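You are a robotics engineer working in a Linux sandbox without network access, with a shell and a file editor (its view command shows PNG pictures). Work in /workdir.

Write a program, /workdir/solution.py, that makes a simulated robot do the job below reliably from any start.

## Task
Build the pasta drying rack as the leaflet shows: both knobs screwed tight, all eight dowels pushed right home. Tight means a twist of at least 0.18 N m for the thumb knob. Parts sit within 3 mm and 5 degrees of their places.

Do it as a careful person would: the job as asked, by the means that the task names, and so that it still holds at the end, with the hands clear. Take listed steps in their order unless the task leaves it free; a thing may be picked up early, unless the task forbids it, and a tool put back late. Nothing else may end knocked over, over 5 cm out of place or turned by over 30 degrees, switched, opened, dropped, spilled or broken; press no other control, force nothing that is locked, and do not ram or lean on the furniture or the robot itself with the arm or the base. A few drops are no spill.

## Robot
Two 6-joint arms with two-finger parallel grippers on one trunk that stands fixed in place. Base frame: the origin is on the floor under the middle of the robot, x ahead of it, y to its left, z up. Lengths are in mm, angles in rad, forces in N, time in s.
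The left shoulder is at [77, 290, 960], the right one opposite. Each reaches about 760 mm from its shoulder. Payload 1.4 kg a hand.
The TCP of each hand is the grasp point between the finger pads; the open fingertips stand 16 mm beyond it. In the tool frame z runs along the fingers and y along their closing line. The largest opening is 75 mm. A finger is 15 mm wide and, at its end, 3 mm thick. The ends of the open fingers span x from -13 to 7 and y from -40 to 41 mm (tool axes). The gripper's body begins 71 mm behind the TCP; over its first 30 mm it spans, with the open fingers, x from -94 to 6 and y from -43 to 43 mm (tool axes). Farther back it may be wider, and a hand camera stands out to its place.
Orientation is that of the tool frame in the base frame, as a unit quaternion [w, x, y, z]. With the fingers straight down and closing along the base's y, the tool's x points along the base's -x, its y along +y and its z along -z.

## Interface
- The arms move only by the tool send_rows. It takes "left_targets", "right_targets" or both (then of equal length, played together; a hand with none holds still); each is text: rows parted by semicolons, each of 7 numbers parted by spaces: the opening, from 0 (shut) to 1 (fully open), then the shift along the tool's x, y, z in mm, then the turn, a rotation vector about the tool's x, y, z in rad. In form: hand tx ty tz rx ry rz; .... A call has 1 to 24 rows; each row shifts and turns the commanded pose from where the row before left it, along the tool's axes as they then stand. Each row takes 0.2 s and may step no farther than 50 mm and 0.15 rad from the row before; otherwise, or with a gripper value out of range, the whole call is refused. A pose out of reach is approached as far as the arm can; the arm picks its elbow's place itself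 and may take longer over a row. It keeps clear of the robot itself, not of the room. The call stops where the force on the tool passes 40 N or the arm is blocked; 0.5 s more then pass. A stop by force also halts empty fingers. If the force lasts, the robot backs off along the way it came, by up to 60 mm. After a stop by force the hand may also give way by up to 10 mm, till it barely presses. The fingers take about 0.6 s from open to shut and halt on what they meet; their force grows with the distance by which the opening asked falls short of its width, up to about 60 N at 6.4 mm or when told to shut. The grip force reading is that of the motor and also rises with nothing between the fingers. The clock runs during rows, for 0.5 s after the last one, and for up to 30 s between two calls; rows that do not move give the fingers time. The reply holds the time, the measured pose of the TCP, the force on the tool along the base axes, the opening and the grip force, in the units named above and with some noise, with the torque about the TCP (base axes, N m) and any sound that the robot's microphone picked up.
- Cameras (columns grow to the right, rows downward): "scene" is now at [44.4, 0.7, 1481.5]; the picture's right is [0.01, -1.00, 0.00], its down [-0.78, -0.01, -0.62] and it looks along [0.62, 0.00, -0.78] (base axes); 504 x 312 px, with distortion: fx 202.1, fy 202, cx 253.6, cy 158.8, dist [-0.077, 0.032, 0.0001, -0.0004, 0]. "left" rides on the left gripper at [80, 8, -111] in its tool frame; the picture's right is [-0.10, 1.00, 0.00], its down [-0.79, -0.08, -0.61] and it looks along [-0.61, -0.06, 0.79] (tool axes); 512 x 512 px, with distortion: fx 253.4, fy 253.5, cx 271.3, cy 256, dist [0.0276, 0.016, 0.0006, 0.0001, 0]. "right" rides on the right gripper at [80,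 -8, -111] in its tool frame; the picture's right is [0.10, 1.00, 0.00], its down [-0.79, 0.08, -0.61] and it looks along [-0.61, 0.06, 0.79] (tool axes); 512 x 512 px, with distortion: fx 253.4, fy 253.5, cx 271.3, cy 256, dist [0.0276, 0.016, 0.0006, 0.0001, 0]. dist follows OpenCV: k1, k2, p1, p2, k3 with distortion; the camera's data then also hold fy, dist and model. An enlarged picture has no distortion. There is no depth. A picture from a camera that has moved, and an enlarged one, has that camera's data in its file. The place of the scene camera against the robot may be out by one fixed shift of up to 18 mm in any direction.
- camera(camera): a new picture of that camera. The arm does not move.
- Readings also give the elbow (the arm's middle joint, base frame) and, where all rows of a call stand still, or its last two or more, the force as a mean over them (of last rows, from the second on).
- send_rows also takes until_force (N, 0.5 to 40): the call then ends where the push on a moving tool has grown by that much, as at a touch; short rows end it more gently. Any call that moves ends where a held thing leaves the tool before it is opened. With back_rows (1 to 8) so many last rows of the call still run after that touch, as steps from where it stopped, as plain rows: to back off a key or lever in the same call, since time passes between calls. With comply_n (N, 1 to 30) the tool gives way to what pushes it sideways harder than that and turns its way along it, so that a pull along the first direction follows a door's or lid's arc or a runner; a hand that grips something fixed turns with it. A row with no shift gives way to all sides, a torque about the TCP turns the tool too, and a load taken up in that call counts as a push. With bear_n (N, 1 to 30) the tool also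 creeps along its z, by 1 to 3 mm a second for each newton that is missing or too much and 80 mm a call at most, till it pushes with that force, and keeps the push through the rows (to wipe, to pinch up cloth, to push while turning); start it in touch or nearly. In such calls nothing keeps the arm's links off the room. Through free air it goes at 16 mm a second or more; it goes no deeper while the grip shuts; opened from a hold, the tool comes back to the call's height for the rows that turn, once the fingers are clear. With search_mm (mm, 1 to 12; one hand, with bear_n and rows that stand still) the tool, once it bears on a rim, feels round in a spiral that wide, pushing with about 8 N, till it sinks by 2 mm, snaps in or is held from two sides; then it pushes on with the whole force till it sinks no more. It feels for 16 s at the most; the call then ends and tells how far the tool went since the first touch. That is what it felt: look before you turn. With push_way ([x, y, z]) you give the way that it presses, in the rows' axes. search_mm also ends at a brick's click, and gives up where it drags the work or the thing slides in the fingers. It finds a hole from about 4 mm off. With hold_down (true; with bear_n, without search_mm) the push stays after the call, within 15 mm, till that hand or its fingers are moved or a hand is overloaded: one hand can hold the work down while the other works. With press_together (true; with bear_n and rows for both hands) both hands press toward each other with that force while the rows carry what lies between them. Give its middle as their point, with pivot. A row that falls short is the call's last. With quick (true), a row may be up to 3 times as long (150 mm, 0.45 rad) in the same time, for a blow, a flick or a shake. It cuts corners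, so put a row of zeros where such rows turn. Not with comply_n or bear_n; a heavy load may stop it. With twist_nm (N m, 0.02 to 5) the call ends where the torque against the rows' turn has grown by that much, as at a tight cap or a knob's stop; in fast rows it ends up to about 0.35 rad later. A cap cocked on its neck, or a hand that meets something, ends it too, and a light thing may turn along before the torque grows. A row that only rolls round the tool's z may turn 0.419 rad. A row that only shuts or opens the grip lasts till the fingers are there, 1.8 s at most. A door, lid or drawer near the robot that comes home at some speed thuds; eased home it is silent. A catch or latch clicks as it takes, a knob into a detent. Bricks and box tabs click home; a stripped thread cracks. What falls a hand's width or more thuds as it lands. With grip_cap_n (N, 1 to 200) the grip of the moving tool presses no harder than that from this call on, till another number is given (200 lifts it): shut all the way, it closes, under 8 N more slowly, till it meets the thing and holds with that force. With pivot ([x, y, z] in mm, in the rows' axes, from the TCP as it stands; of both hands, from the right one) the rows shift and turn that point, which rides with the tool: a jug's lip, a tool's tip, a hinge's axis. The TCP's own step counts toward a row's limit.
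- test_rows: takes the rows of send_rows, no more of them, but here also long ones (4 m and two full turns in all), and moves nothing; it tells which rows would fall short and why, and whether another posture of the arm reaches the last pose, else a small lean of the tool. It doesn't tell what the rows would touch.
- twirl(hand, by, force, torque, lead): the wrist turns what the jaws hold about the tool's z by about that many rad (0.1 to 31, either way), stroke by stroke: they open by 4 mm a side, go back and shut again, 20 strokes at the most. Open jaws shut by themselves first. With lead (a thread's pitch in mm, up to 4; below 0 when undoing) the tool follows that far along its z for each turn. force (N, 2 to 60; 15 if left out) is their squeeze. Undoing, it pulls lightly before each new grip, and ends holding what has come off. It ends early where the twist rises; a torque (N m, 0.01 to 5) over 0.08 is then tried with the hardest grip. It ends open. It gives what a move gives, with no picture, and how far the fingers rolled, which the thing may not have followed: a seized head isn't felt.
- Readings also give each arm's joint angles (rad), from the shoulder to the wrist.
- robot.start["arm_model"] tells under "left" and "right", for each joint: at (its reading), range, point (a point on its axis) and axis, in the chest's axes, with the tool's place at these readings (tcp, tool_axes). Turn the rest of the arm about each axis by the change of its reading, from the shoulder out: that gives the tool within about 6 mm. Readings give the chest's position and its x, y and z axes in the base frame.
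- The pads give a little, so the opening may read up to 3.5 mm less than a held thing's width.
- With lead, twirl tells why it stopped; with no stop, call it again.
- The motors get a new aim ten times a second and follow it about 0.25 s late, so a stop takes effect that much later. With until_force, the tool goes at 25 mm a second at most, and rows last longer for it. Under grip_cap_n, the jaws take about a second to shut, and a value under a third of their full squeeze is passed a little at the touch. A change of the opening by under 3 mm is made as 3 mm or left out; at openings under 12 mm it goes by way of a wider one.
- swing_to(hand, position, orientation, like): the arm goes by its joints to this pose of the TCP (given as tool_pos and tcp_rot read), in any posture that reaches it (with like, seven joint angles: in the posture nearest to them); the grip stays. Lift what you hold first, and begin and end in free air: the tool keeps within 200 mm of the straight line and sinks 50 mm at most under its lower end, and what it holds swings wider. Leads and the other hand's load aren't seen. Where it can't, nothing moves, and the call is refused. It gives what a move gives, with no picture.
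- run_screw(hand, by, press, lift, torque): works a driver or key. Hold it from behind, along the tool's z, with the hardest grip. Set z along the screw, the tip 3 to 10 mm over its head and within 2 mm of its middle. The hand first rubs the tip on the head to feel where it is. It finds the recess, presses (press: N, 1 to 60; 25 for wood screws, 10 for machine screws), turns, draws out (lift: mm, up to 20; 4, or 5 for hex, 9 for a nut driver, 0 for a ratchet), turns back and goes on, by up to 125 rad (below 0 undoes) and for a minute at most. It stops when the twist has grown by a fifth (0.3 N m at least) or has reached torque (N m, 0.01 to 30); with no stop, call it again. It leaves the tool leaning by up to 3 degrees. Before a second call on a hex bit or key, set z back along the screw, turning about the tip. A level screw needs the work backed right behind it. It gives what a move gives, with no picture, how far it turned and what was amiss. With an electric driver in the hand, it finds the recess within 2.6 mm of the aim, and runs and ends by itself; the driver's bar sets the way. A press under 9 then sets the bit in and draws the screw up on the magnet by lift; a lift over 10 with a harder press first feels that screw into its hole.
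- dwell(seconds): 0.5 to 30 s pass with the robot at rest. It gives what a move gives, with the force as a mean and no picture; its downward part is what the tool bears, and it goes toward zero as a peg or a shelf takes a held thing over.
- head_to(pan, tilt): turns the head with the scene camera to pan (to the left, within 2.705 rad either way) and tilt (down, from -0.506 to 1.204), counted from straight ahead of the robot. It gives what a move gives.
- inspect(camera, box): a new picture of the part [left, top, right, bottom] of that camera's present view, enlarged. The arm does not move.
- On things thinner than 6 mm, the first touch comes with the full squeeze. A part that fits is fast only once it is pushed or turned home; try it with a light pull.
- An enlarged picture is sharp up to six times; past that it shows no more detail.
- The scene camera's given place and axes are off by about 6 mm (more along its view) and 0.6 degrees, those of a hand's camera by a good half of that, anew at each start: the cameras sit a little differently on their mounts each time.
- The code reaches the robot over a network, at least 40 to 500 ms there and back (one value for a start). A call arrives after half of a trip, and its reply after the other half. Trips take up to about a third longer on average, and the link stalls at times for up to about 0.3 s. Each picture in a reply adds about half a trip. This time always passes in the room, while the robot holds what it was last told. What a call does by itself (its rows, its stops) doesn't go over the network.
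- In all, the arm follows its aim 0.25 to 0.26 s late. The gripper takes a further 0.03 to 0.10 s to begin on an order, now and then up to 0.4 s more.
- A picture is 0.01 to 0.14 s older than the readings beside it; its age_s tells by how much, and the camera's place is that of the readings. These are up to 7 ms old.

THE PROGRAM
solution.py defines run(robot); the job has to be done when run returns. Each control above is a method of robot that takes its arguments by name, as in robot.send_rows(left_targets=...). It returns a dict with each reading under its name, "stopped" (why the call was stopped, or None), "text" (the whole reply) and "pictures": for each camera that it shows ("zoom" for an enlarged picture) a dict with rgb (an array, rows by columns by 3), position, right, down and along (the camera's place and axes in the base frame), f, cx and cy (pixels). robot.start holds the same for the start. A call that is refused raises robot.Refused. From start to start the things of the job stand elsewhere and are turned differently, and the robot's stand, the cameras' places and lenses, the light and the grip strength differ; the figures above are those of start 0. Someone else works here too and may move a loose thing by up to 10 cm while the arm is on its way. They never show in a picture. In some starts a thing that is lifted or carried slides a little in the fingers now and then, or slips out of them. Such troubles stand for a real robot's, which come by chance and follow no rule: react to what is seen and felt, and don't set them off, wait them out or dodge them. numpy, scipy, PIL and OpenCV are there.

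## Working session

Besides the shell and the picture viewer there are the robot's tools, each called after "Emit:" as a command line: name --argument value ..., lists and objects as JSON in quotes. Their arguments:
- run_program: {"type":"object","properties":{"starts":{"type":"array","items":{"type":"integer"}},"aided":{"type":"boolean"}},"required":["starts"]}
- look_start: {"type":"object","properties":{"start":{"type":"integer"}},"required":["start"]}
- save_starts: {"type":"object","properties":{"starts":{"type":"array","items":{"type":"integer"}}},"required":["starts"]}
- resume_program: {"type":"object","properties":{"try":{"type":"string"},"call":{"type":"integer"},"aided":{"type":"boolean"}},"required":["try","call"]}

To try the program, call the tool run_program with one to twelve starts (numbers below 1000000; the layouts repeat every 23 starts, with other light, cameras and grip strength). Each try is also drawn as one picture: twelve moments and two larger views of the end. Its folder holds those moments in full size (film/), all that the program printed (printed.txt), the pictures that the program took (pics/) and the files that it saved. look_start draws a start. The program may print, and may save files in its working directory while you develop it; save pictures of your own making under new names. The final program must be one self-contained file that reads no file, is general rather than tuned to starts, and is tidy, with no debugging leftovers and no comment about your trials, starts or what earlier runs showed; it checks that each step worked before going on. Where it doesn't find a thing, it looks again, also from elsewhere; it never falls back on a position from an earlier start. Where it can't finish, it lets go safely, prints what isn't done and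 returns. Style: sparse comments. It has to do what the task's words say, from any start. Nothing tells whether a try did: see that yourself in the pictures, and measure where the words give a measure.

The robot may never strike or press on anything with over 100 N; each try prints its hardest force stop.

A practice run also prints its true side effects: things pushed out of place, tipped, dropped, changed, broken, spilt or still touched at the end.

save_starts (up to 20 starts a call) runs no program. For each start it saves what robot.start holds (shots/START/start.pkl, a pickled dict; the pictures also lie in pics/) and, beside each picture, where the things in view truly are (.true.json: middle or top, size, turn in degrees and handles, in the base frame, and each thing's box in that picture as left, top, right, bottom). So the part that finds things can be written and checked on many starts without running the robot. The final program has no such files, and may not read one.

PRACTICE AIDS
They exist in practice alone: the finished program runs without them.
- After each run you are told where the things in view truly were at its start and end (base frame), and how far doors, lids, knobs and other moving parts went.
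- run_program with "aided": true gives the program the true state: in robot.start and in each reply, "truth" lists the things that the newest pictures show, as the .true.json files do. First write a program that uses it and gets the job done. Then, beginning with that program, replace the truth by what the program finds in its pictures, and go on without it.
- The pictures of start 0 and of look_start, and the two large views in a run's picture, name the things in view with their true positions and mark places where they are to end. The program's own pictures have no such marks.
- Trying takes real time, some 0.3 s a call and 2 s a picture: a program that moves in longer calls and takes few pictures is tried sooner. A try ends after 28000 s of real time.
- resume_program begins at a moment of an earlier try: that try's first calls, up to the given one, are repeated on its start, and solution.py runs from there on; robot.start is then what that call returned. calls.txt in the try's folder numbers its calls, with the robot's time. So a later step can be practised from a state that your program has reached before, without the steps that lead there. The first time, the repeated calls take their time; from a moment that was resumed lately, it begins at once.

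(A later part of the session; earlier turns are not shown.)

```bash
cd /workdir/src; sed -n 30,200p c_*.py; sed -n 1,30p d_*.py
```

```text
    """The camera's cast, judged from the largest bluish patch, which is the board."""
    smooth = cv2.blur(rgb, (3, 3))
    u, v = hues(smooth)
    mask = (v - u > 0.09) & (smooth[..., 1] > 70) & (smooth.max(-1) < 250)
    count, labels, stats, _ = cv2.connectedComponentsWithStats(mask.astype(np.uint8), connectivity=4)
    if count < 2 or stats[1:, 4].max() < 1500:
        return None
    mask = labels == 1 + stats[1:, 4].argmax()
    mask &= v - u >= np.median((v - u)[mask])
    return np.array([np.median(u[mask]), np.median(v[mask])]) - BOARD_HUE * 1.08


def camera_pose(picture):
    return pose(orthonormal(np.array([picture["right"], picture["down"], picture["along"]]).T), picture["position"])


class View:
    def __init__(self, picture, camera):
        self.rgb = np.ascontiguousarray(picture["rgb"], np.float32)
        self.size = np.array(self.rgb.shape[1::-1])
        self.f = np.array([picture["f"], picture.get("fy") or picture["f"]], float)
        self.c = np.array([picture["cx"], picture["cy"]], float)
        self.dist = np.zeros(5)
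        if picture.get("dist") is not None:
            self.dist[:len(picture["dist"])] = picture["dist"][:5]
        self.camera = camera

    def project(self, P):
        """Pixels and depths of points."""
        p = apply(inv(self.camera.pose()), P)
        z = np.maximum(p[..., 2], 1e-3)
        x, y = np.clip(p[..., 0] / z, -50, 50), np.clip(p[..., 1] / z, -50, 50)
        k1, k2, p1, p2, k3 = self.dist
        r = np.minimum(x * x + y * y, 3)
        g = 1 + r * (k1 + r * (k2 + r * k3))
        xy = np.stack([x * g + 2 * p1 * x * y + p2 * (r + 2 * x * x), y * g + p1 * (r + 2 * y * y) + 2 * p2 * x * y], -1)
        return xy * self.f + self.c, p[..., 2]

    def shows(self, P, border=4):
        uv, depth = self.project(P)
        return (depth > 20) & (uv > border).all(-1) & (uv < self.size - 1 - border).all(-1)

    def on_level(self, uv, z):
        K = np.array([[self.f[0], 0, self.c[0]], [0, self.f[1], self.c[1]], [0, 0, 1]])
        xy = cv2.undistortPoints(np.asarray(uv, float).reshape(-1, 1, 2), K, self.dist).reshape(-1, 2)
        C = self.camera.pose()
        rays = np.c_[xy, np.ones(len(xy))] @ C[:3, :3].T
        return C[:3, 3] + rays * ((z - C[2, 3]) / rays[:, 2])[:, None]

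    def sample(self, uv):
        uv = np.clip(uv, -10, 5000).astype(np.float32)
        return cv2.remap(self.rgb, uv[..., 0], uv[..., 1], cv2.INTER_LINEAR, borderMode=cv2.BORDER_REPLICATE)

    def profiles(self, uv, normal, reach, colour):
        """Edge strength along each normal from -reach to reach: raw, and weighed by the colour on the inner side."""
        steps = np.arange(-reach - 3, reach + 4.0)
        tangent = normal[:, ::-1] * [-1, 1]
        rgb = sum(self.sample((uv + k * tangent)[:, None] + steps[:, None] * normal[:, None]) for k in (-2, -1, 0, 1, 2)) / 5
        rise = np.linalg.norm(rgb[:, 4:-2] - rgb[:, 2:-4], axis=2) / 2
        strength = np.maximum(rise - 1.2, 0) / (rgb[:, 3:-3].mean(2) + 25)
        strength = strength / (strength + 0.045)
        inner = rgb[:, 1:-5] if colour != "dark" else rgb[:, :-6]
        suits = likeness(inner, colour, self.camera.cast)
        if colour != "blue":
            suits = np.maximum(suits, 0.6 * soft((45 - inner.max(-1)) / 6))
        if colour in ("red", "wood"):
            u, v = hues(inner, self.camera.cast)
            suits = np.maximum(suits, 0.5 * soft((u - v - 0.2) / 0.05))
        return rise, strength * (0.3 + 0.7 * suits)
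from c_picture import *

JOINTS = [0, 1, 3, 4, 5, 6]
FULL_OPEN = 75.0


class Filter:
    """One Kalman filter for the errors of arms, cameras and parts together."""

    def __init__(self):
        self.P, self.owners, self.version = np.zeros((0, 0)), [], 0

    def add(self, owner, sigmas):
        n, m = len(self.P), len(sigmas)
        self.P = np.pad(self.P, (0, m))
        self.P[n:, n:] = np.diag(np.square(sigmas))
        self.owners.append(owner)
        return slice(n, n + m)

    def correct(self, delta):
        for owner in self.owners:
            owner.correct(delta[owner.index])
        self.version += 1

    def snapshot(self):
        return self.P.copy(), [(owner.value.copy(), owner.parent) for owner in self.owners]

    def restore(self, snapshot):
        self.P = snapshot[0].copy()
        for owner, (value, parent) in zip(self.owners, snapshot[1]):
```

```bash
cd /workdir/src; cat e_*.py f_*.py
```

```text
from d_model import *

SAMPLE_PX = 7.0


def borne_out(samples, miss):
    return np.clip((samples["strength"] - 0.1) / 0.2, 0, 1) * (np.abs(miss) < 0.8 + 1.3 * samples["sigma"])


def agreement(report):
    """The share of all outlines in a fit's report that was found; 0 if too little was in view."""
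    seen = sum(seen for _, seen in report.values())
    return sum(agree * seen for agree, seen in report.values()) / seen if seen > 8 else 0.0


class World:
    """What is known of the robot and the parts, and how pictures improve it."""

    def __init__(self, start):
        self.filter = Filter()
        self.arms = {side: Arm(self.filter, start, side) for side in ("left", "right")}
        self.head = None
        self.bodies = []
        self.rng = np.random.default_rng(0)

    def add(self, name, shape, parent, local, sigmas):
        self.bodies.append(Body(self.filter, parent, local, sigmas, shape, name))
        return self.bodies[-1]

    def read(self, reply):
        for arm in self.arms.values():
            arm.read(reply)

    def occluders(self, camera, without=None):
        found = [(b.pose(), planes, -0.25) for b in self.bodies if b.known and b is not without for planes in b.shape.solids]
        for arm in self.arms.values():
            hand, rest = arm.solids()
            own = arm.camera is camera
            if arm is not without:
                found += [(X, planes, doubt if own else doubt + 2) for X, planes, doubt in hand + ([] if own else rest)]
        return found

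    def hidden(self, eye, P, occluders):
        out = np.zeros(len(P), bool)
        for X, planes, grow in occluders:
            back = inv(X)
            out |= behind(apply(back, P), apply(back, eye), planes, grow)
        return out

    def samples(self, view, bodies):
        """Visible outline samples of the bodies, with their rows in the filter."""
        camera = view.camera
        eye, C, camera_rows = camera.point(), camera.pose(), camera.jacobian()
        parts = []
        for k, body in enumerate(bodies):
            X = body.pose()
            local_eye = apply(inv(X), eye)
            near = max(min(box_distance(local_eye, np.eye(4), lo, hi) for lo, hi in body.shape.boxes), 90)
            edges = Edges(local_eye, SAMPLE_PX * near / view.f[0])
            body.shape.outline(edges)
            if edges.rows:
                rows = np.vstack(edges.rows)
                rows = np.c_[apply(X, rows[:, :3]), rows[:, 3:6] @ X[:3, :3].T, rows[:, 6:9] @ X[:3, :3].T, rows[:, 9:],
                             np.full(len(rows), k), np.full(len(rows), edges.step)]
                parts.append(rows[view.shows(rows[:, :3])])
        rows = np.vstack(parts + [np.zeros((0, 13))])
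        if not bodies[0].shape.exposed:
            rows = rows[~self.hidden(eye, rows[:, :3], self.occluders(camera))]
        P = rows[:, :3]
        uv, depth = view.project(P)
        along = (view.project(P + rows[:, 3:6] * 0.1)[0] - uv) * 10
        normal = unit(along[:, ::-1] * [-1, 1])
        normal *= np.where(((view.project(P + rows[:, 6:9] * 0.1)[0] - uv) * normal).sum(1) > 0, -1, 1)[:, None]
        slope = np.stack([((view.project(P + e * 0.1)[0] - uv) * normal).sum(1) * 10 for e in np.eye(3)], 1)
        twist_rows, owner = np.c_[slope, np.cross(P, slope)], rows[:, 11].astype(int)
        H = np.zeros((len(P), len(self.filter.P)))
        for k in np.unique(owner):
            H[owner == k] = twist_rows[owner == k] @ (bodies[k].jacobian() - camera_rows)
        sigma = np.hypot(0.3, rows[:, 9] * view.f[0] / depth)
        share = np.minimum(np.linalg.norm(along, axis=1) * rows[:, 12] / SAMPLE_PX, 1)
        first = np.diff(rows[:, 10] + 1000 * owner, prepend=-1) != 0
        return {"uv": uv, "normal": normal, "H": H, "sigma": sigma, "share": share, "owner": owner, "first": first}

    def responses(self, view, bodies, s, reach):
        rise, score = np.zeros((2, len(s["uv"]), 2 * reach + 1), np.float32)
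        for k in np.unique(s["owner"]):
            mine = s["owner"] == k
            rise[mine], score[mine] = view.profiles(s["uv"][mine], s["normal"][mine], reach, bodies[k].shape.colour)
        return rise, score

    def search(self, views, bodies, root):
        """A wide search over the likeliest errors; returns the best one in units of the filter's root."""
        sets = [self.samples(view, bodies) for view in views]
        B = np.vstack([s["H"] for s in sets]) @ root
        if len(B) < 8:
            return np.zeros(len(root))
        share = np.concatenate([s["share"] for s in sets])
        _, size, axes = np.linalg.svd(B * np.sqrt(share / share.sum())[:, None], full_matrices=False)
        axes = axes[:int(np.clip((size > 0.35).sum(), 1, 12))]
        B = B @ axes.T
        typical = np.percentile(np.linalg.norm(B, axis=1), 85)
        if typical < 1.0:
            return np.zeros(len(root))
        reach = int(np.clip(3.2 * typical + 3, 6, 110))
        score = np.vstack([self.responses(view, bodies, s, reach)[1] for view, s in zip(views, sets)])
        score *= (score >= cv2.dilate(score, np.ones((1, 3)))) * share[:, None]
        keep = self.rng.permutation(len(B))[:450]
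        B, score, rows = B[keep], score[keep], np.arange(len(keep))
        worth = np.clip(share.sum() / 1.5, 12, 90) / share[keep].sum()
        best, width = np.zeros((1, len(axes))), 1.3
        for _ in range(9):
            blur = max(typical * width * 0.17, 1.0)
            offsets = np.arange(-int(2.5 * blur), int(2.5 * blur) + 1)
            field = np.zeros_like(score)
            for k in offsets[::max(1, int(blur / 4))]:
                wide = cv2.dilate(score, np.ones((1, max(1, int(blur / 4)) | 1))) if blur >= 8 else score
                np.maximum(field, np.roll(wide, k, 1) * np.float32(np.exp(-0.5 * (k / blur) ** 2)), out=field)
            field[:, [0, -1]] = 0
            step = self.rng.standard_normal((1200, len(axes))) * width * self.rng.uniform(0.3, 1.2, (1200, 1))
            step *= self.rng.random(step.shape) < 0.7
            tried = np.vstack([best, best[self.rng.integers(len(best), size=1200)] + step])
            at = np.clip(tried @ B.T + reach + 0.5, 0, 2 * reach).astype(int)
            merit = field[rows, at].sum(1) * worth - 0.3 * (tried ** 2).sum(1)
            best, width = tried[np.argsort(-merit)[:12]], max(width * 0.62, 0.7 / typical)
        return best[0] @ axes

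    def matches(self, view, bodies, reach):
        """Samples with the offset of the nearest good edge and its strength."""
        s = self.samples(view, bodies)
        rise, score = self.responses(view, bodies, s, reach + 1)
        offsets = np.arange(-reach, reach + 1)
        peak = (rise[:, 1:-1] >= rise[:, :-2]) & (rise[:, 1:-1] > rise[:, 2:])
        merit = peak * score[:, 1:-1] * np.exp(-0.5 * (offsets / np.hypot(0.45 * reach, s["sigma"])[:, None]) ** 2)
        at, rows = merit.argmax(1), np.arange(len(merit))
        a, b, c = rise[rows, at], rise[rows, at + 1], rise[rows, at + 2]
        s["offset"] = offsets[at] + np.clip(0.5 * (a - c) / np.minimum(a - 2 * b + c, -1e-6), -0.5, 0.5)
        s["strength"] = score[rows, at + 1] * (merit[rows, at] > 0)
        return s

    def solve(self, views, bodies):
        root = self.filter.root()
        total = self.search(views, bodies, root)
        self.filter.correct(root @ total)
        for reach, slack in ((5, 1.5), (4, 0.8), (3, 0.3), (3, 0.0)):
            sets = [self.matches(view, bodies, reach) for view in views]
            s = {key: np.concatenate([one[key] for one in sets]) for key in sets[0]}
            B, step = s["H"] @ root, np.zeros(len(root))
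            rows, starts = np.c_[B, s["offset"]], np.flatnonzero(s["first"])
            for _ in range(3):
                miss = (s["offset"] - B @ step) / (s["sigma"] + slack)
                weight = 0.25 * s["share"] * np.clip(s["strength"] / 0.5, 0, 1) ** 2 / s["sigma"] ** 2 / (1 + (miss / 1.8) ** 2) ** 2
                # The samples of one edge share a bias as large as their own error.
                pull = np.add.reduceat(rows * weight[:, None], starts)
                give = 1 / (np.add.reduceat(weight, starts) + 1 / s["sigma"][starts] ** 2)
                normal = (rows.T * weight) @ rows - (pull.T * give) @ pull
                A = np.eye(len(root)) + normal[:-1, :-1]
                step = np.linalg.solve(A, normal[:-1, -1] - total)
            self.filter.correct(root @ step)
            total += step
        good = borne_out(s, s["offset"] - B @ step)
        seen = np.bincount(s["owner"], s["share"], len(bodies))
        agree = np.bincount(s["owner"], s["share"] * good, len(bodies)) / np.maximum(seen, 1e-6)
        return root @ np.linalg.solve(A, root.T), dict(zip(bodies, zip(agree, seen))), np.linalg.norm(total)

    def fit(self, views, bodies=None, least=0.45):
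        """Fits the model to pictures of one moment. Returns (share of outline found, samples in view) for each body."""
        bodies = [b for b in bodies or self.bodies if b.known and b.shape.colour]
        before, report = self.filter.snapshot(), {}
        while bodies:
            P, verdict, self.surprise = self.solve(views, bodies)
            report.update(verdict)
            doubtful = [b for b in bodies if verdict[b][0] < least and verdict[b][1] > 3]
            if not doubtful:
                self.filter.P = P
                break
            self.filter.restore(before)
            worst = min(verdict[b][0] for b in doubtful)
            bodies = [b for b in bodies if verdict[b][1] > 0 and not (b in doubtful and verdict[b][0] < worst + 0.15)]
        return report

    def support(self, views, body, way):
        """How well the pictures bear out those edges that tell a body's place along one of its own directions, 0 to 1."""
        sets = [self.matches(view, [body], 3) for view in views]
        s = {key: np.concatenate([one[key] for one in sets]) for key in sets[0]}
        telling = s["share"] * (s["H"][:, body.index][:, :3] @ way) ** 2
        return telling @ borne_out(s, s["offset"]) / max(telling.sum(), 1e-6)

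    def fit_best(self, views, bodies, changes, edge=3.0, judge=None):
        """Fits after each of the changes and keeps the best outcome; a later one has to be clearly better."""
        before, best = self.filter.snapshot(), None
        for change in changes:
            self.filter.restore(before)
            change()
            report = self.fit(views, bodies)
            merit = judge() if judge else sum((agree - 0.5) * seen for agree, seen in report.values())
            if best is None or merit > best[0] + edge + 0.02 * abs(best[0]):
                best = merit, report, self.filter.snapshot()
        self.filter.restore(best[2])
        return best[1]
from e_fit import *

CELL, UNSEEN = 2.0, 0.25


def patch(xs, ys, z):
    return [(x, y, z) for x in xs for y in ys]


def slab_pattern(length, width, z, clear=5.0):
    """Points on a flat top, and points round it that should be of another colour."""
    xs, ys = np.linspace(3 - length / 2, length / 2 - 3, 9), np.linspace(3 - width / 2, width / 2 - 3, 3)
    sides = patch(xs, (-width / 2 - clear, width / 2 + clear), z)
    return patch(xs, ys, z), sides + patch((-length / 2 - clear, length / 2 + clear), ys, z) * 2


def disc(radius, z, count=12):
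    return [(radius * np.cos(t), radius * np.sin(t), z) for t in np.arange(count) * 2 * np.pi / count]


POST_PATTERN = [(x, 0, z) for x in (-9, 0) for z in (26, 38, 50, 62)], [(0, y, z) for y in (-23, 23) for z in (26, 38, 50)]
HOLDER_PATTERN = patch((-15,), (-12, 0, 12), 10) + patch((-8, 0), (-14, 14), 15)
REST_PATTERN = patch((-52, 52), (-17, -13, 13, 17), 11)
KNOB_PATTERN = disc(13, 10), disc(24, 9)
KNOB_TOP = disc(7, 16, 6)
HALF_TURN = np.arange(-90, 90, 3.0) * DEG


class Survey:
    """Pictures of the work area laid out as maps seen from above, to be searched for what is not yet known."""

    def __init__(self, world, views, board):
        self.views, self.frame = views, board.pose()
        self.grid = np.stack(np.meshgrid(np.arange(-290, 250, CELL), np.arange(-510, 510, CELL), indexing="ij"), -1)
        self.shape, self.maps = self.grid.shape[:2], {}
        self.free = [self.unexplained(world, view, board) for view in views]

    @staticmethod
    def unexplained(world, view, board):
        free = np.ones(view.rgb.shape[:2], np.uint8)
        for body in world.bodies:
            for lo, hi in body.shape.boxes if body.is_known() and body is not board else ():
                uv, depth = view.project(apply(body.pose(), corners(lo, hi)))
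                if depth.min() > 20:
                    cv2.fillConvexPoly(free, cv2.convexHull(np.clip(uv, -3000, 3000).round().astype(np.int32)), 0)
        for arm in world.arms.values():
            centres, radii = arm.balls(arm.true_q(), arm.width)
            for uv, depth, radius in zip(*view.project(centres[0]), radii):
                if depth > 2 * radius and np.abs(uv).max() < 3000:
                    cv2.circle(free, tuple(uv.round().astype(int).tolist()), int(radius * view.f[0] / depth), 0, -1)
        return free

    def layer(self, colour, z):
        if (colour, z) not in self.maps:
            P = apply(self.frame, np.dstack([self.grid, np.full(self.shape, z)]))
            total, count = np.zeros((2,) + self.shape, np.float32)
            for view, free in zip(self.views, self.free):
                uv, depth = view.project(P)
                uv = np.clip(uv, -10, 5000).astype(np.float32)
                shown = cv2.remap(free, uv[..., 0], uv[..., 1], cv2.INTER_NEAREST) * (depth > 20) * (view.f[0] / np.maximum(depth, 20)) ** 2
                total += shown * likeness(view.sample(uv), colour, view.camera.cast)
                count += shown
            self.maps[colour, z] = np.where(count > 0, total / np.maximum(count, 1e-6), UNSEEN).astype(np.float32)
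        return self.maps[colour, z]

    def mean(self, colour, points, yaw=0.0):
        total = np.zeros(self.shape, np.float32)
        for x, y, z in np.array(points) @ rot(EZ * yaw).T:
            move = np.float32([[1, 0, -round(y / CELL)], [0, 1, -round(x / CELL)]])
            total += cv2.warpAffine(self.layer(colour, round(z)), move, self.shape[::-1], flags=cv2.INTER_NEAREST, borderValue=UNSEEN)
        return total / len(points)

    def at(self, colour, points, X):
        cell = np.round((X[:2, 3] - self.grid[0, 0]) / CELL).astype(int)
        return self.mean(colour, points, heading(X))[tuple(cell)]

    def search(self, colour, inside, outside, yaws=(0.0,), count=1, apart=25.0, bonus=0.0):
        """The best places as (score, pose on the board)."""
        best, turn = np.full(self.shape, -9, np.float32), np.zeros(self.shape)
        for yaw in yaws:
            score = self.mean(colour, inside, yaw) - self.mean(colour, outside, yaw) + bonus
            turn[score > best] = yaw
            best = np.maximum(best, score)
        span, found = np.abs(np.array(inside)).max(0)[:2] + apart, []
        for _ in range(count):
            at = np.unravel_index(best.argmax(), self.shape)
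            X = flat(np.r_[self.grid[at], 0], turn[at])
            found.append((float(best[at]), X))
            best[(np.abs((self.grid - self.grid[at]) @ X[:2, :2]) < span).all(-1)] = -9
        return found


def find_board(view):
    """The board's pose from its blue outline; its known size gives the height."""
    blue = (likeness(cv2.blur(view.rgb, (3, 3)), "blue", view.camera.cast) > 0.5).astype(np.uint8)
    blue = cv2.morphologyEx(blue, cv2.MORPH_OPEN, np.ones((2, 2)))
    count, labels, stats, _ = cv2.connectedComponentsWithStats(blue)
    if count < 2 or stats[1:, 4].max() < 800:
        return None
    eye = view.camera.point()
    level = eye[2] - 700
    clouds = {k: view.on_level(np.argwhere(labels == k)[:, ::-1], level)[:, :2]
              for k in range(1, count) if stats[k, 4] > 0.1 * stats[1:, 4].max()}
    main = clouds[1 + stats[1:, 4].argmax()].mean(0)
    cloud = np.vstack([c for c in clouds.values() if (np.abs(c.mean(0) - main) < BOARD[:2] * [0.5, 0.8]).all()])
    centre, size, angle = cv2.minAreaRect(cloud.astype(np.float32))
    if abs(max(size) / max(min(size), 1) / (BOARD[1] / BOARD[0]) - 1) > 0.12:
        return None
    place = eye + (np.r_[centre, level] - eye) * BOARD[1] / max(size)
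    return flat(place, wrap(angle * DEG + (np.pi / 2 if size[0] > size[1] else 0), np.pi))
```

```bash
cd /workdir/src; cat g_*.py
```

```text
from f_find import *

JOINT_COST = np.array([450, 450, 330, 200, 170, 110.0])
ELBOW_ROOM = 18.0
TRUNK = np.array([((-200, -420, 795), (172, 420, 872)), ((-200, -70, 0), (70, 70, 1500))], float)


class Trouble(Exception):
    """A step did not work out."""


class NoWay(Trouble):
    """An arm cannot get past what is round it."""


class Room:
    """What one arm has to keep clear of."""

    def __init__(self, world, board, arm, ignore=(), width=None, keep_off=(), alone=False):
        self.arm, self.width = arm, arm.width if width is None else width
        known = [b for b in world.bodies if b.known and b not in ignore]
        load = lambda a: np.vstack([np.zeros((0, 4))] + [
            np.c_[apply(inv(a.pose()) @ b.pose(), b.shape.balls()[:, :3]), b.shape.balls()[:, 3]] for b in known if b.carried_by(a)])
        self.load = load(arm)
        loose = [b for b in known if not any(b.carried_by(a) for a in world.arms.values())]
        self.boxes = [(b.pose(), lo, hi) for b in loose for lo, hi in b.shape.boxes] + [(np.eye(4), *box) for box in TRUNK]
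        if board is not None:
            B, edge = board.pose(), BOARD[1] / 2 + 10
            self.boxes += [(B, np.array(lo, float), np.array(hi, float)) for lo, hi in (
                ((-280, -900, -60), (900, 900, -BOARD[2])), ((240, -900, -60), (900, 900, 330)),
                ((-200, edge, -60), (900, 900, 45)), ((-200, -900, -60), (900, -edge, 45)))]
        other = next(a for a in world.arms.values() if a is not arm)
        postures = [other.true_q()] + [other.ik(X)[0] for X in keep_off]
        centres, radii = other.balls(postures, other.width, load(other))
        self.other = centres.reshape(-1, 3), np.tile(radii, len(postures)) + ELBOW_ROOM
        self.alone = alone

    def clearance(self, Q):
        centres, radii = self.arm.balls(Q, self.width, self.load)
        low, high = centres.min((0, 1)) - 110, centres.max((0, 1)) + 110
        least = np.full(len(centres), 60.0)
        for X, lo, hi in self.boxes:
            box = apply(X, corners(lo, hi))
            if (box.max(0) > low).all() and (box.min(0) < high).all():
                least = np.minimum(least, (box_distance(centres, X, lo, hi) - radii).min(1))
        near = ((self.other[0] > low - 50) & (self.other[0] < high + 50)).all(1)
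        if near.any() and not self.alone:
            there, size = self.other[0][near], self.other[1][near]
            for k in range(0, len(centres), 64):
                apart = cdist(centres[k:k + 64].reshape(-1, 3), there) - size
                least[k:k + 64] = np.minimum(least[k:k + 64], (apart.min(1).reshape(-1, len(radii)) - radii).min(1))
        return least

    def route(self, start, goal, rng, wanted=22.0):
        """Way points in joint space: a lazy shortest path through postures drawn between the two."""
        arm, ends = self.arm, np.array([start, goal])
        at_ends = self.clearance(ends)
        length = lambda d: np.linalg.norm(d * JOINT_COST, axis=-1)

        def free(Q):
            need = np.min([np.minimum(c - 1.5 + 0.12 * length(Q - q), wanted) for c, q in zip(at_ends, ends)], 0)
            return self.clearance(Q) >= need

        def passable(a, b):
            Q = np.linspace(a, b, int(length(b - a) / 14) + 2)
            return free(Q[::4]).all() and free(Q).all()

        if passable(start, goal):
            return ends
        for count, scatter in ((50, 0.2), (120, 0.35), (200, 0.5)):
            lifted = [arm.ik(shift(0, 0, up) @ arm.fk(q) @ shift(0, 0, -back))
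                      for q in ends for up in (0, 30, 70, 130, 200) for back in (0, 50, 120) if up or back]
            t = rng.random((count, 1))
            Q = start + (goal - start) * t + rng.standard_normal((count, 6)) * scatter - [0, 0.7 * scatter, 0, 0, 0, 0]
            Q = np.vstack([q for q, margin in lifted if margin > 0.03] + [Q])
            Q = Q[(np.abs(arm.ik(arm.frames(Q)[:, 5] @ arm.tool)[0] - Q).max(1) < 0.01)
                  & (arm.ik(arm.frames(Q)[:, 5] @ arm.tool)[1] > 0.05)]
            Q = np.vstack([ends, Q[free(Q)]])
            cost, checked = length(Q[:, None] - Q[None]) + 40, set()
            for _ in range(250):
                far, before = dijkstra(cost, indices=0, return_predecessors=True)
                if not np.isfinite(far[1]):
                    break
                path = [1]
                while path[0]:
                    path.insert(0, before[path[0]])
                for i, j in zip(path, path[1:]):
                    if (i, j) not in checked and not passable(Q[i], Q[j]):
                        cost[i, j] = cost[j, i] = np.inf
                        break
                    checked.add((i, j))
                else:
                    return Q[path]
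        if wanted > 10:
            return self.route(start, goal, rng, 8.0)
        raise NoWay(f"no clear way for the {arm.side} arm")


class Driver:
    """Moves the arms in terms of where the hands truly are, and takes pictures."""

    def __init__(self, robot):
        self.robot, self.world, self.reply = robot, World(robot.start), robot.start
        self.left, self.right = self.world.arms["left"], self.world.arms["right"]
        self.board, self.frames = None, {side: robot.start["pictures"][side] for side in ("left", "right", "scene")}

    def call(self, name, **arguments):
        try:
            reply = getattr(self.robot, name)(**arguments)
        except self.robot.Refused as refusal:
            raise Trouble(f"the robot refused {name}: {refusal}") from refusal
        if "left_tool_pos" in reply:
            self.reply = reply
            self.world.read(reply)
        return reply

    def other(self, arm):
        return self.left if arm is self.right else self.right

    def room(self, arm, **options):
        return Room(self.world, self.board, arm, **options)

    def force(self, arm):
        return np.array(self.reply.get(arm.side + "_mean force") or self.reply[arm.side + "_ft_force"])

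    def play(self, arm, aims):
        """Sends aims, one to a row. Returns why the robot stopped, if it did."""
        aims = [X for A, B in zip([arm.aim] + aims, aims) for X in self.steps(A, B, 48.0, 0.145)]
        for first in range(0, len(aims), 24):
            rows = []
            for X in aims[first:first + 24]:
                step = inv(arm.aim) @ X
                d, w = step[:3, 3].round(1), rotvec(step[:3, :3]).round(3)
                rows.append(" ".join(f"{v:.3f}" for v in (arm.opening, *d, *w)))
                arm.aim = arm.aim @ pose(rot(w), d)
            reply = self.call("send_rows", **{arm.side + "_targets": ";".join(rows)})
            stopped = reply["stopped"] or ("out of reach" if "out of reach" in reply["text"] else None)
            if stopped:
                arm.aim, arm.in_step = arm.read_pose, False
            self.mind_grips()
            if stopped:
                return stopped
        return None

    def mind_grips(self):
        for arm in (self.left, self.right):
            body = arm.held
            if body is not None and arm.width < body.shape.width * 0.5:
                body.attach(self.board)
                arm.held, body.known, body.fitted = None, False, False
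                raise Trouble(f"the {body.name} slipped out of the fingers")

    def resync(self, arm):
        """Gives the robot the aim as a whole, since it takes a new one of its own when it stops short."""
        x, y, z, w = Rotation.from_matrix(arm.aim[:3, :3]).as_quat()
        try:
            self.call("swing_to", hand=arm.side, position=arm.aim[:3, 3].tolist(), orientation=[w, x, y, z],
                      like=self.reply[arm.side + "_joint angles"])
            arm.in_step = True
        except Trouble:
            pass

    def effort(self, arm, q, pushes=()):
        """Joint torques that bear what the hand holds and give these (force, point) pushes."""
        move = arm.fk(q) @ inv(arm.pose())
        weights = [(EZ * b.shape.weight, apply(move, b.point(*b.shape.middle))) for b in self.world.bodies if b.parent is arm]
        return sum((arm.torques(q, force, point) for force, point in weights + list(pushes)), np.zeros(6))

    def offset(self, arm, q, pushes=()):
        effort = self.effort(arm, q, pushes)
        return effort / STIFFNESS - arm.errors(q, -effort)

    def aim_for(self, arm, X, pushes=()):
        """The pose to ask for so that the hand truly gets to X and pushes there."""
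        q, _ = arm.ik(X)
        return arm.as_read(q + self.offset(arm, q, pushes)) @ inv(arm.fk(q)) @ X

    def steps(self, A, B, pace, turn=0.13):
        d, w = gap(A, B)
        n = int(max(1, np.ceil(np.linalg.norm(d) / pace), np.ceil(np.linalg.norm(w) / turn)))
        return [between(A, B, (k + 1) / n) for k in range(n)]

    def line(self, arm, X, pace=25.0):
        return self.play(arm, self.steps(arm.aim, self.aim_for(arm, X), pace))

    def nudge(self, arm, d, w=(0, 0, 0), pace=10.0):
        """Moves the aim by a shift and a turn in base axes."""
        X = arm.pose()
        step = inv(X) @ pose(rot(w) @ X[:3, :3], X[:3, 3] + d)
        return self.play(arm, self.steps(arm.aim, arm.aim @ step, pace))

    def settle(self, arm, X, within=0.7, point=(0, 0, 0), tries=4):
        """Works off what friction leaves between the hand and X; point is the place in the hand that matters."""
        for _ in range(tries):
            d, w = gap(arm.pose(), X)
            if np.linalg.norm(apply(X, point) - apply(arm.pose(), point)) < within and np.linalg.norm(w) < 0.8 * DEG * within:
                return
            if np.linalg.norm(d) > 12:
                raise Trouble(f"the {arm.side} hand is held up")
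            self.nudge(arm, d * 0.7, w * 0.7)

    def travel(self, arm, X, opening=None, ignore=(), pace=42.0):
        goal, margin = arm.ik(X)
        if margin < -0.02:
            raise Trouble(f"out of the {arm.side} arm's reach")
        arm.opening = arm.opening if opening is None else opening / FULL_OPEN
        room = self.room(arm, ignore=ignore, width=max(arm.width, opening or 0))
        way = room.route(arm.true_q(), goal, self.world.rng)
        Q = np.vstack([np.linspace(a, b, 60) for a, b in zip(way, way[1:])])
        poses = inv(arm.stand()) @ arm.frames(Q + np.linspace(self.offset(arm, Q[0]), self.offset(arm, Q[-1]), len(Q)))[:, 5] @ arm.tool
        poses[0] = arm.aim
        moves = [gap(A, B) for A, B in zip(poses, poses[1:])]
        done = np.r_[0, np.cumsum([max(np.linalg.norm(d) / pace, np.linalg.norm(w) / 0.135) for d, w in moves])]
        n = int(np.ceil(done[-1] + 1.2))
        speeds = np.ones(n)
        speeds[[0, -1]] = 0.4
        marks = np.interp(np.cumsum(speeds) / speeds.sum() * done[-1], done, np.arange(len(done)))
        aims = [between(poses[min(int(m), len(poses) - 2)], poses[min(int(m), len(poses) - 2) + 1], m - min(int(m), len(poses) - 2))
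                for m in marks]
        stopped = self.play(arm, aims)
        d, w = gap(arm.pose(), X)
        if not arm.in_step or np.linalg.norm(d) > 12 or np.linalg.norm(w) > 2.5 * DEG:
            self.resync(arm)
        if np.linalg.norm(gap(arm.pose(), X)[0]) > 22:
            raise Trouble(f"the {arm.side} arm did not arrive: {stopped}")

    def grip(self, arm, width, then=()):
        arm.opening = width / FULL_OPEN
        return self.play(arm, [arm.aim, *then])

    def view(self, camera, points=None, border=25.0):
        """A picture, enlarged round the points if there are any; None if they lie outside it."""
        if points is None:
            self.frames[camera.name] = picture = self.call("camera", camera=camera.name)["pictures"][camera.name]
        else:
            whole = View(self.frames[camera.name], camera)
            uv, depth = whole.project(np.atleast_2d(points))
            if depth.min() < 20 or not whole.shows(np.atleast_2d(points)).any():
                return None
            uv = np.clip(uv, 0, whole.size)
            need = uv.max(0) - uv.min(0) + 2 * border * whole.f[0] / depth.min()
            half = whole.size / 2 * np.clip((need / whole.size).max(), 1 / 6, 1)
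            middle = np.clip((uv.max(0) + uv.min(0)) / 2, half, whole.size - half)
            box = [int(round(v)) for v in np.r_[middle - half, middle + half]]
            picture = self.call("inspect", camera=camera.name, box=box)["pictures"]["zoom"]
        if camera.parent is not None:
            camera.parent.read_camera(picture)
        return View(picture, camera)
```

```bash
cd /workdir/src; cat h_*.py i_*.py
```

```text
from g_motion import *

ON_BOARD = spread((5, 5, 0.15), (0.06, 0.06, 3))
PROPPED = spread((5, 5, 5), (5, 5, 3))
JOSTLED = spread((1.5, 1.5, 0), (0, 0, 1))
NUDGED = spread((0.15, 0.15, 0), (0, 0, 0.08))
SHOVED = spread((8, 8, 1), (0.5, 0.5, 5))
RAISED = spread(6, 2)


def turned(axis, degrees):
    return pose(rot(axis * degrees * DEG))


class Scene(Driver):
    """Finds the parts and learns the errors of the arms and cameras."""

    def cameras(self):
        return [self.left.camera, self.right.camera, self.world.head]

    def parts(self):
        return [self.foot, self.beam] + self.posts + self.dowels + self.knobs

    def rack(self):
        return [body for body in self.parts() if body.carried_by(self.foot)]

    def frame(self):
        return [body for body in self.rack() if body not in self.dowels]

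    def wobble(self, body, scale):
        body.loosen(spread(*body.shape.play) * scale, body.pose() @ shift(body.shape.pivot))

    def seat(self, body, parent, out=0.0):
        """Takes a part to be so far short of its seat, within its play."""
        body.place(parent, self.seats[body] @ shift(-body.shape.way * out), np.zeros(6))
        self.wobble(body, 1)

    def reseat(self):
        """Forgets the errors that the fitted parts have gathered against each other."""
        for body in self.rack():
            if body.fitted and body not in self.knobs:
                self.seat(body, body.parent)

    def find_rack(self, views, without=None, scales=(1, 10)):
        """Fits the rack's frame, which may have been shifted or swayed."""
        def admit(scale):
            self.foot.loosen(NUDGED * scale)
            if self.beam.fitted and self.beam is not without:
                self.wobble(self.beam, 0.6 * np.sqrt(scale))

        bodies = [body for body in self.frame() if not body.carried_by(without or self.world.head)]
        return self.world.fit_best(views, bodies, [lambda s=s: admit(s) for s in scales])

    def park(self, arm):
        s = -arm.sign
        X = pose(tool_axes(-s * 10 * DEG, 70 * DEG), (270, s * 480, 1000))
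        if np.linalg.norm(gap(arm.pose(), X)[0]) > 15:
            self.travel(arm, X)
            self.resync(arm)

    def park_both(self):
        try:
            self.park(self.left)
        except Trouble:
            self.park(self.right)
            self.park(self.left)
        self.park(self.right)

    def overview(self):
        """Enlarged pictures from the head that together cover the work area."""
        B = self.board.pose()
        tiles = [corners((-250, y - 170, 0), (170, y + 170, 0)) for y in (-300, 0, 300)]
        return [v for v in (self.view(self.world.head, apply(B, tile), 5) for tile in tiles) if v]

    def find_work_board(self):
        for pan, tilt in ((0.0, 0.95), (0.3, 0.95), (-0.3, 0.95), (0.0, 0.7), (0.0, 1.15)):
            self.call("head_to", pan=pan, tilt=tilt)
            picture = self.frames["scene"] = self.call("camera", camera="scene")["pictures"]["scene"]
            if self.world.head is None:
                self.world.head = Body(self.world.filter, None, np.eye(4), np.zeros(6), name="scene")
            self.world.head.place(None, camera_pose(picture), spread((11, 11, 14), 0.45))
            view = View(picture, self.world.head)
            cast = colour_cast(view.rgb)
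            if cast is None:
                continue
            view.camera.cast = cast
            X = find_board(view)
            if X is not None and view.shows(apply(X, Board().corners), 8).all():
                self.board = self.world.add("board", Board(), None, X, spread(18, (0.02, 0.02, 1.2)))
                self.world.fit(self.overview())
                return
        raise Trouble("the work board was not found")

    def list_parts(self):
        def unseen(name, shape, count):
            bodies = [self.world.add(name, shape, self.board, np.eye(4), np.zeros(6)) for _ in range(count)]
            for body in bodies:
                body.known = False
            return bodies

        (self.foot,), (self.beam,) = unseen("foot", Foot(), 1), unseen("beam", Beam(), 1)
        self.posts, self.dowels, self.knobs = unseen("post", Post(), 2), unseen("dowel", Dowel(), 8), unseen("knob", Knob(), 2)

    def inside(self, X):
        """How far a pose on the board lies inside its edge, and the way out over the nearest edge."""
        room = BOARD[:2] / 2 - np.abs(X[:2, 3])
        axis = room.argmin()
        return room[axis], np.eye(3)[axis] * np.sign(X[axis, 3])

    def lying(self, X, *poses):
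        """Guesses (pose on the board, doubt) for a part that lies at X in one of these ways."""
        X = shift(0, 0, -BOARD[2] * (self.inside(X)[0] < 0)) @ X
        return [(shift(0, 0, up) @ X @ local, sigmas) for up, sigmas in ((0, ON_BOARD), (5, PROPPED)) for local in poses]

    def sightings(self, name, survey, count):
        """Likely places of a kind of part, as (score, guesses, what it stands in)."""
        if name == "foot":
            return [(score, self.lying(X, shift(0, 0, FOOT[2] / 2)), None)
                    for score, X in survey.search("red", *slab_pattern(*FOOT), HALF_TURN, count)]
        if name == "beam":
            return [(score, self.lying(X, shift(0, 0, BEAM[2] / 2), shift(0, 0, BEAM[1] / 2) @ turned(EX, 90)), None)
                    for score, X in survey.search("red", *slab_pattern(*BEAM, 9), HALF_TURN, count)]
        if name == "post":
            fallen = [flat((0, 0, 12), yaw) @ turned(EY, 90) @ shift(0, 0, -103) for yaw in (0, np.pi)]
            standing = survey.search("wood", *POST_PATTERN, count=count, bonus=survey.mean("dark", HOLDER_PATTERN) - 0.5)
            return [(score, [(X, spread((5, 5, 0.1), (0.6, 0.6, 1.4)))], Holder()) for score, X in standing] + [
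                (score, self.lying(X, *fallen), None) for score, X in survey.search("wood", *slab_pattern(170, 24, 22, 9), HALF_TURN, count)]
        if name == "dowel":
            return [(score, [(X @ shift(0, 0, DOWEL_REST), spread((5, 5, 0.2), (0, 0.1, 2)))], Rest())
                    if max(survey.at(colour, REST_PATTERN, X) for colour in ("dark", "grey")) > 0.4 else (score, self.lying(X, shift(0, 0, DOWEL_R)), None)
                    for score, X in survey.search("wood", *slab_pattern(150, 12, 15, 8), HALF_TURN, count, 12)]
        plain, found = np.maximum(survey.mean("grey", KNOB_TOP), survey.mean("dark", KNOB_TOP)), []
        for score, X in survey.search("dark", *KNOB_PATTERN, count=count, apart=14, bonus=0.5 * plain - 0.3):
            room, out = self.inside(X)
            guesses = [(shift(0, 0, z) @ X, spread((5, 5, 0.15), (0.1, 0.1, 0)))
                       for z, possible in ((0, room > -6), (-BOARD[2], room < -6)) if possible]
            if -25 < room < 6:
                guesses += [(shift(-EZ * 4) @ X @ turned(np.cross(EZ, out), tilt), spread((4, 4, 2), (5, 5, 0))) for tilt in (25, 40)]
            found.append((score, guesses, None))
        return found

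    def search_for(self, missing, views):
        survey = Survey(self.world, views, self.board)
        for score, guesses, stand in sorted(self.sightings(missing[0].name, survey, len(missing) + 2), key=lambda s: -s[0]):
            if score < 0.3 or not missing:
                break
            body = missing[0]
            if stand is not None:
                stand = self.world.add("stand", stand, body, shift(0, 0, -guesses[0][0][2, 3]), np.zeros(6))
            group = self.frame() if body is self.foot else [body]
            report = self.world.fit_best(views, group, [lambda g=g: body.place(self.board, *g) for g in guesses])
            agree, seen = report.get(body, (0, 0))
            print('   sighting', body.name, round(score, 2), len(guesses), stand is not None, round(agree, 2), int(seen), body.point())
            body.known = agree > 0.55 and seen > 10
            if body.known:
                missing.pop(0)
            if stand is not None:
                stand.attach(self.board)
                stand.known = body.known

    def take_stock(self, needed):
        """Checks the parts against new pictures and searches for those that are gone, till needed() is true."""
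        for arm in (None, self.left, self.right):
            views = self.overview()
            if arm is not None:
                if arm.held or not self.vantage(arm, self.board.point(0, -arm.sign * 120, 0), arm.sign * 25, 55, 430):
                    continue
                views.append(self.view(arm.camera))
            for body in self.parts():
                if body.known and not body.fitted and body.parent is self.board:
                    group = self.frame() if body is self.foot else [body]
                    changes = [lambda s=s: body.loosen(s, flat(body.point(*body.shape.middle))) for s in (JOSTLED, SHOVED)]
                    agree, seen = self.world.fit_best(views, group, changes).get(body, (0, 0))
                    body.known = agree > 0.55 or seen < 10
            for name in ("foot", "beam", "post", "dowel", "knob"):
                missing = [b for b in self.parts() if b.name == name and not b.known and not b.fitted]
                if missing:
                    self.search_for(missing, views)
            if arm is not None:
                self.park(arm)
            if needed():
                return

    def vantage(self, arm, points, azimuth, elevation, distance=260.0, roll=0.0, keep_off=()):
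        """Brings a hand's camera to the clear place nearest to the wish (in degrees and mm) that shows the points."""
        points = np.atleast_2d(points)
        steps = (range(-48, 49, 12), range(-24, 25, 8), (-40, 0, 40, 90, 150), (-40, -20, 0, 20, 40))
        away = np.stack(np.meshgrid(*steps), -1).reshape(-1, 4)
        wish = away[np.argsort(np.linalg.norm(away * (1, 1.3, 0.25, 0.5), axis=1))] + (azimuth, elevation + 90, distance, roll)
        sight = Rotation.from_euler("ZYZ", wish[:, [0, 1, 3]], degrees=True).as_matrix()
        eyes = points.mean(0) - sight[:, :, 2] * wish[:, 2:3]
        X = np.tile(np.eye(4), (len(wish), 1, 1))
        X[:, :3, :3] = sight @ rot(EY * 17 * DEG)
        X[:, :3, 3] = eyes - X[:, :3, :3] @ arm.camera.value[:3, 3]
        Q, margin = arm.ik(X)
        good = np.flatnonzero(margin > 0.08)[:400]
        if len(good):
            good = good[self.room(arm, keep_off=keep_off).clearance(Q[good]) > 26]
        occluders = self.world.occluders(arm.camera, arm)
        for k in good[:60]:
            if self.world.hidden(eyes[k], points + unit(eyes[k] - points) * 20, occluders).mean() < 0.3:
                self.travel(arm, X[k])
                return True
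        return False

    def pictures(self, points, cameras=None, border=25.0):
        """Enlarged pictures of the points from each camera that has a clear view of some of them."""
        points, views = np.atleast_2d(points), []
        for camera in cameras or self.cameras():
            if np.linalg.norm(camera.point() - points.mean(0)) < 480 or camera is self.world.head:
                views.append(self.view(camera, points, border))
        return [view for view in views if view]

    def calibrate(self, arm):
        target = self.board.point(0, -arm.sign * 60, 35)
        for azimuth, elevation, distance, roll in ((20, 50, 400, 0), (70, 30, 330, 45), (-5, 25, 330, -45), (50, 65, 290, -50),
                                                   (15, 55, 290, 60)):
            if self.vantage(arm, target, arm.sign * azimuth, elevation, distance, arm.sign * roll):
                view = self.view(arm.camera)
                cast = colour_cast(view.rgb)
                if cast is not None and not arm.camera.cast.any():
                    arm.camera.cast = cast
                self.world.fit([view], [arm.fingers], 0.75)
                self.world.fit([view])
        self.park(arm)
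from h_scene import *

IN_GRIP = spread((0.6, 2.5, 0.6), (1.5, 1, 2))
CREEPS = spread((0.2, 0.03, 0.2), (0.04, 0.2, 0.04))
SLID = spread((4, 0.2, 4), (0.5, 5, 0.5))
FINGER_CORNER = np.array([6.0, 0, 16])
STAND_OFF, LIFT = 45.0, 48.0


def corner_at(R, point):
    """The tool pose that puts the fingers' lowest corner at the point."""
    return pose(R, np.asarray(point, float) - R @ FINGER_CORNER)


class Handler(Scene):
    """Plans grips, and takes and lets go of parts."""

    def plan(self, bodies, symmetries, grips, goals, enough=0.25):
        """The best (arm, body, symmetry, grip, number of the goal) to bring one of the bodies to one of the goals.

        Grips are (cost, tool pose in the body's axes); goals are (cost, the body's poses on the way in, ending at home).
        """
        held = [(arm, arm.held) for arm in (self.left, self.right) if arm.held in bodies]
        if held:
            symmetries, grips = [np.eye(4)], [(0.0, inv(held[0][1].value))]
        G, S = np.array([g for _, g in grips]), np.array(symmetries)
        placing = np.array([way for _, way in goals])[None] @ G[:, None, None]
        costs = np.array([c for c, _ in grips])[:, None] + np.array([c for c, _ in goals])
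        options = []
        for arm, body in held or [(arm, body) for arm in (self.left, self.right) for body in bodies if body.known]:
            taking = body.pose() @ S[:, None] @ G
            reach = np.min([arm.ik(X)[1] for X in (taking, taking @ shift(0, 0, -STAND_OFF), shift(0, 0, LIFT) @ taking)], 0)
            margin = np.minimum(np.where(bool(held), 1, reach)[..., None], arm.ik(placing)[1].min(-1))
            merit = np.minimum(margin, enough) + 0.05 * margin - costs - np.linalg.norm(body.point() - arm.points[0]) / 4000
            options += [(merit[s, g, k], arm, body, s, g, k) for s, g, k in np.argwhere(margin > 0.04)]
        clear = {}

        def is_clear(key, arm, poses, **how):
            if key not in clear:
                clear[key] = self.room(arm, width=bodies[0].shape.opening, alone=True, **how).clearance(arm.ik(poses)[0]).min() > 1.2
            return clear[key]

        for _, arm, body, s, g, k in sorted(options, key=lambda option: -option[0]):
            X = body.pose() @ S[s] @ G[g]
            if (held or is_clear((arm, body, s, g), arm, np.array([X @ shift(0, 0, -back) for back in (0, 15, 30, STAND_OFF)]))) \
                    and is_clear((arm, g, k), arm, placing[g, k], ignore=[body]):
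                print('   plan', arm.side, body.name, body.point(), s, g, k, round(_, 2))
                return arm, body, S[s], G[g], k
        return None

    def go(self, arm, X, opening=None):
        """Travels, after sending the other arm away if it is in the way."""
        Q = arm.ik(X[None])[0]
        if self.room(arm).clearance(Q)[0] < min(self.room(arm, alone=True).clearance(Q)[0], 30):
            self.park(self.other(arm))
        try:
            self.travel(arm, X, opening)
        except NoWay:
            self.park(self.other(arm))
            self.travel(arm, X, opening)

    def draw_near(self, arm, body, grip):
        X = self.stand_off(arm, body.pose() @ grip)
        if np.linalg.norm(gap(arm.pose(), X)[0]) > 8:
            self.go(arm, X, body.shape.opening)

    def take(self, arm, body, grip, lift=LIFT):
        shape = body.shape
        self.go(arm, self.stand_off(arm, body.pose() @ grip), shape.opening)
        before = body.pose() @ grip
        views = self.pictures(apply(body.pose(), shape.corners), [arm.camera, self.world.head], 15)
        changes = [lambda s=s: body.loosen(s, flat(body.point(*shape.middle))) for s in (JOSTLED, SHOVED, RAISED)]
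        bodies = [b for b in self.world.bodies if b is body or not (b.fitted and b in self.dowels)]
        agree, _ = self.world.fit_best(views, bodies, changes).get(body, (0, 0))
        X = body.pose() @ grip
        if agree < 0.6 or np.linalg.norm(gap(before, X)[0]) > 9:
            raise Trouble(f"the {body.name} is not where it was")
        try:
            self.play(arm, [self.aim_for(arm, between(X, self.stand_off(arm, X), t)) for t in (0.78, 0.5, 0.27, 0.11, 0.04)])
            self.settle(arm, X, 1.3)
            self.grip(arm, 0)
            if not shape.width - 4.5 < arm.width < shape.width + 2:
                raise Trouble(f"the {body.name} is not in the fingers")
        except Trouble:
            self.draw_back(arm, shape.opening)
            raise
        self.origins[body] = body.parent, body.value.copy()
        body.attach(arm)
        body.loosen(IN_GRIP, arm.pose())
        for point in shape.centre_line(apply(inv(body.value), (0, 0, 5))):
            body.pin(point, EY, 0.0, 0.25)
        arm.held = body
        if lift:
            self.line(arm, shift(0, 0, lift) @ arm.pose(), 10)

    def put_back(self, arm):
        body = arm.held
        parent, local = self.origins[body]
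        X = self.hand_for(arm, body, parent.pose() @ local)
        self.go(arm, shift(0, 0, LIFT) @ X)
        self.settle(arm, shift(0, 0, 22) @ X)
        self.line(arm, X, 4)
        body.place(parent, local, SHOVED)
        self.draw_back(arm, body.shape.opening)

    def stand_off(self, arm, X):
        """A pose within reach from which the open fingers can go straight to X."""
        level = unit(X[:3, 2] * (1, 1, 0))
        ways = (-X[:3, 2], unit(EZ - X[:3, 2]), unit(0.4 * EZ - level), unit(0.15 * EZ - level))
        poses = np.array([shift(way * STAND_OFF) @ X @ turned(EY, -ease) for ease in (0, 6) for way in ways])
        return poses[np.minimum(arm.ik(poses)[1], 0.03).argmax()]

    def draw_back(self, arm, opening):
        arm.held = None
        self.grip(arm, opening)
        self.line(arm, self.stand_off(arm, arm.pose()), 15)

    def hand_for(self, arm, body, X):
        """The tool pose that puts a held body at X."""
        return X @ inv(body.pose()) @ arm.pose()
```

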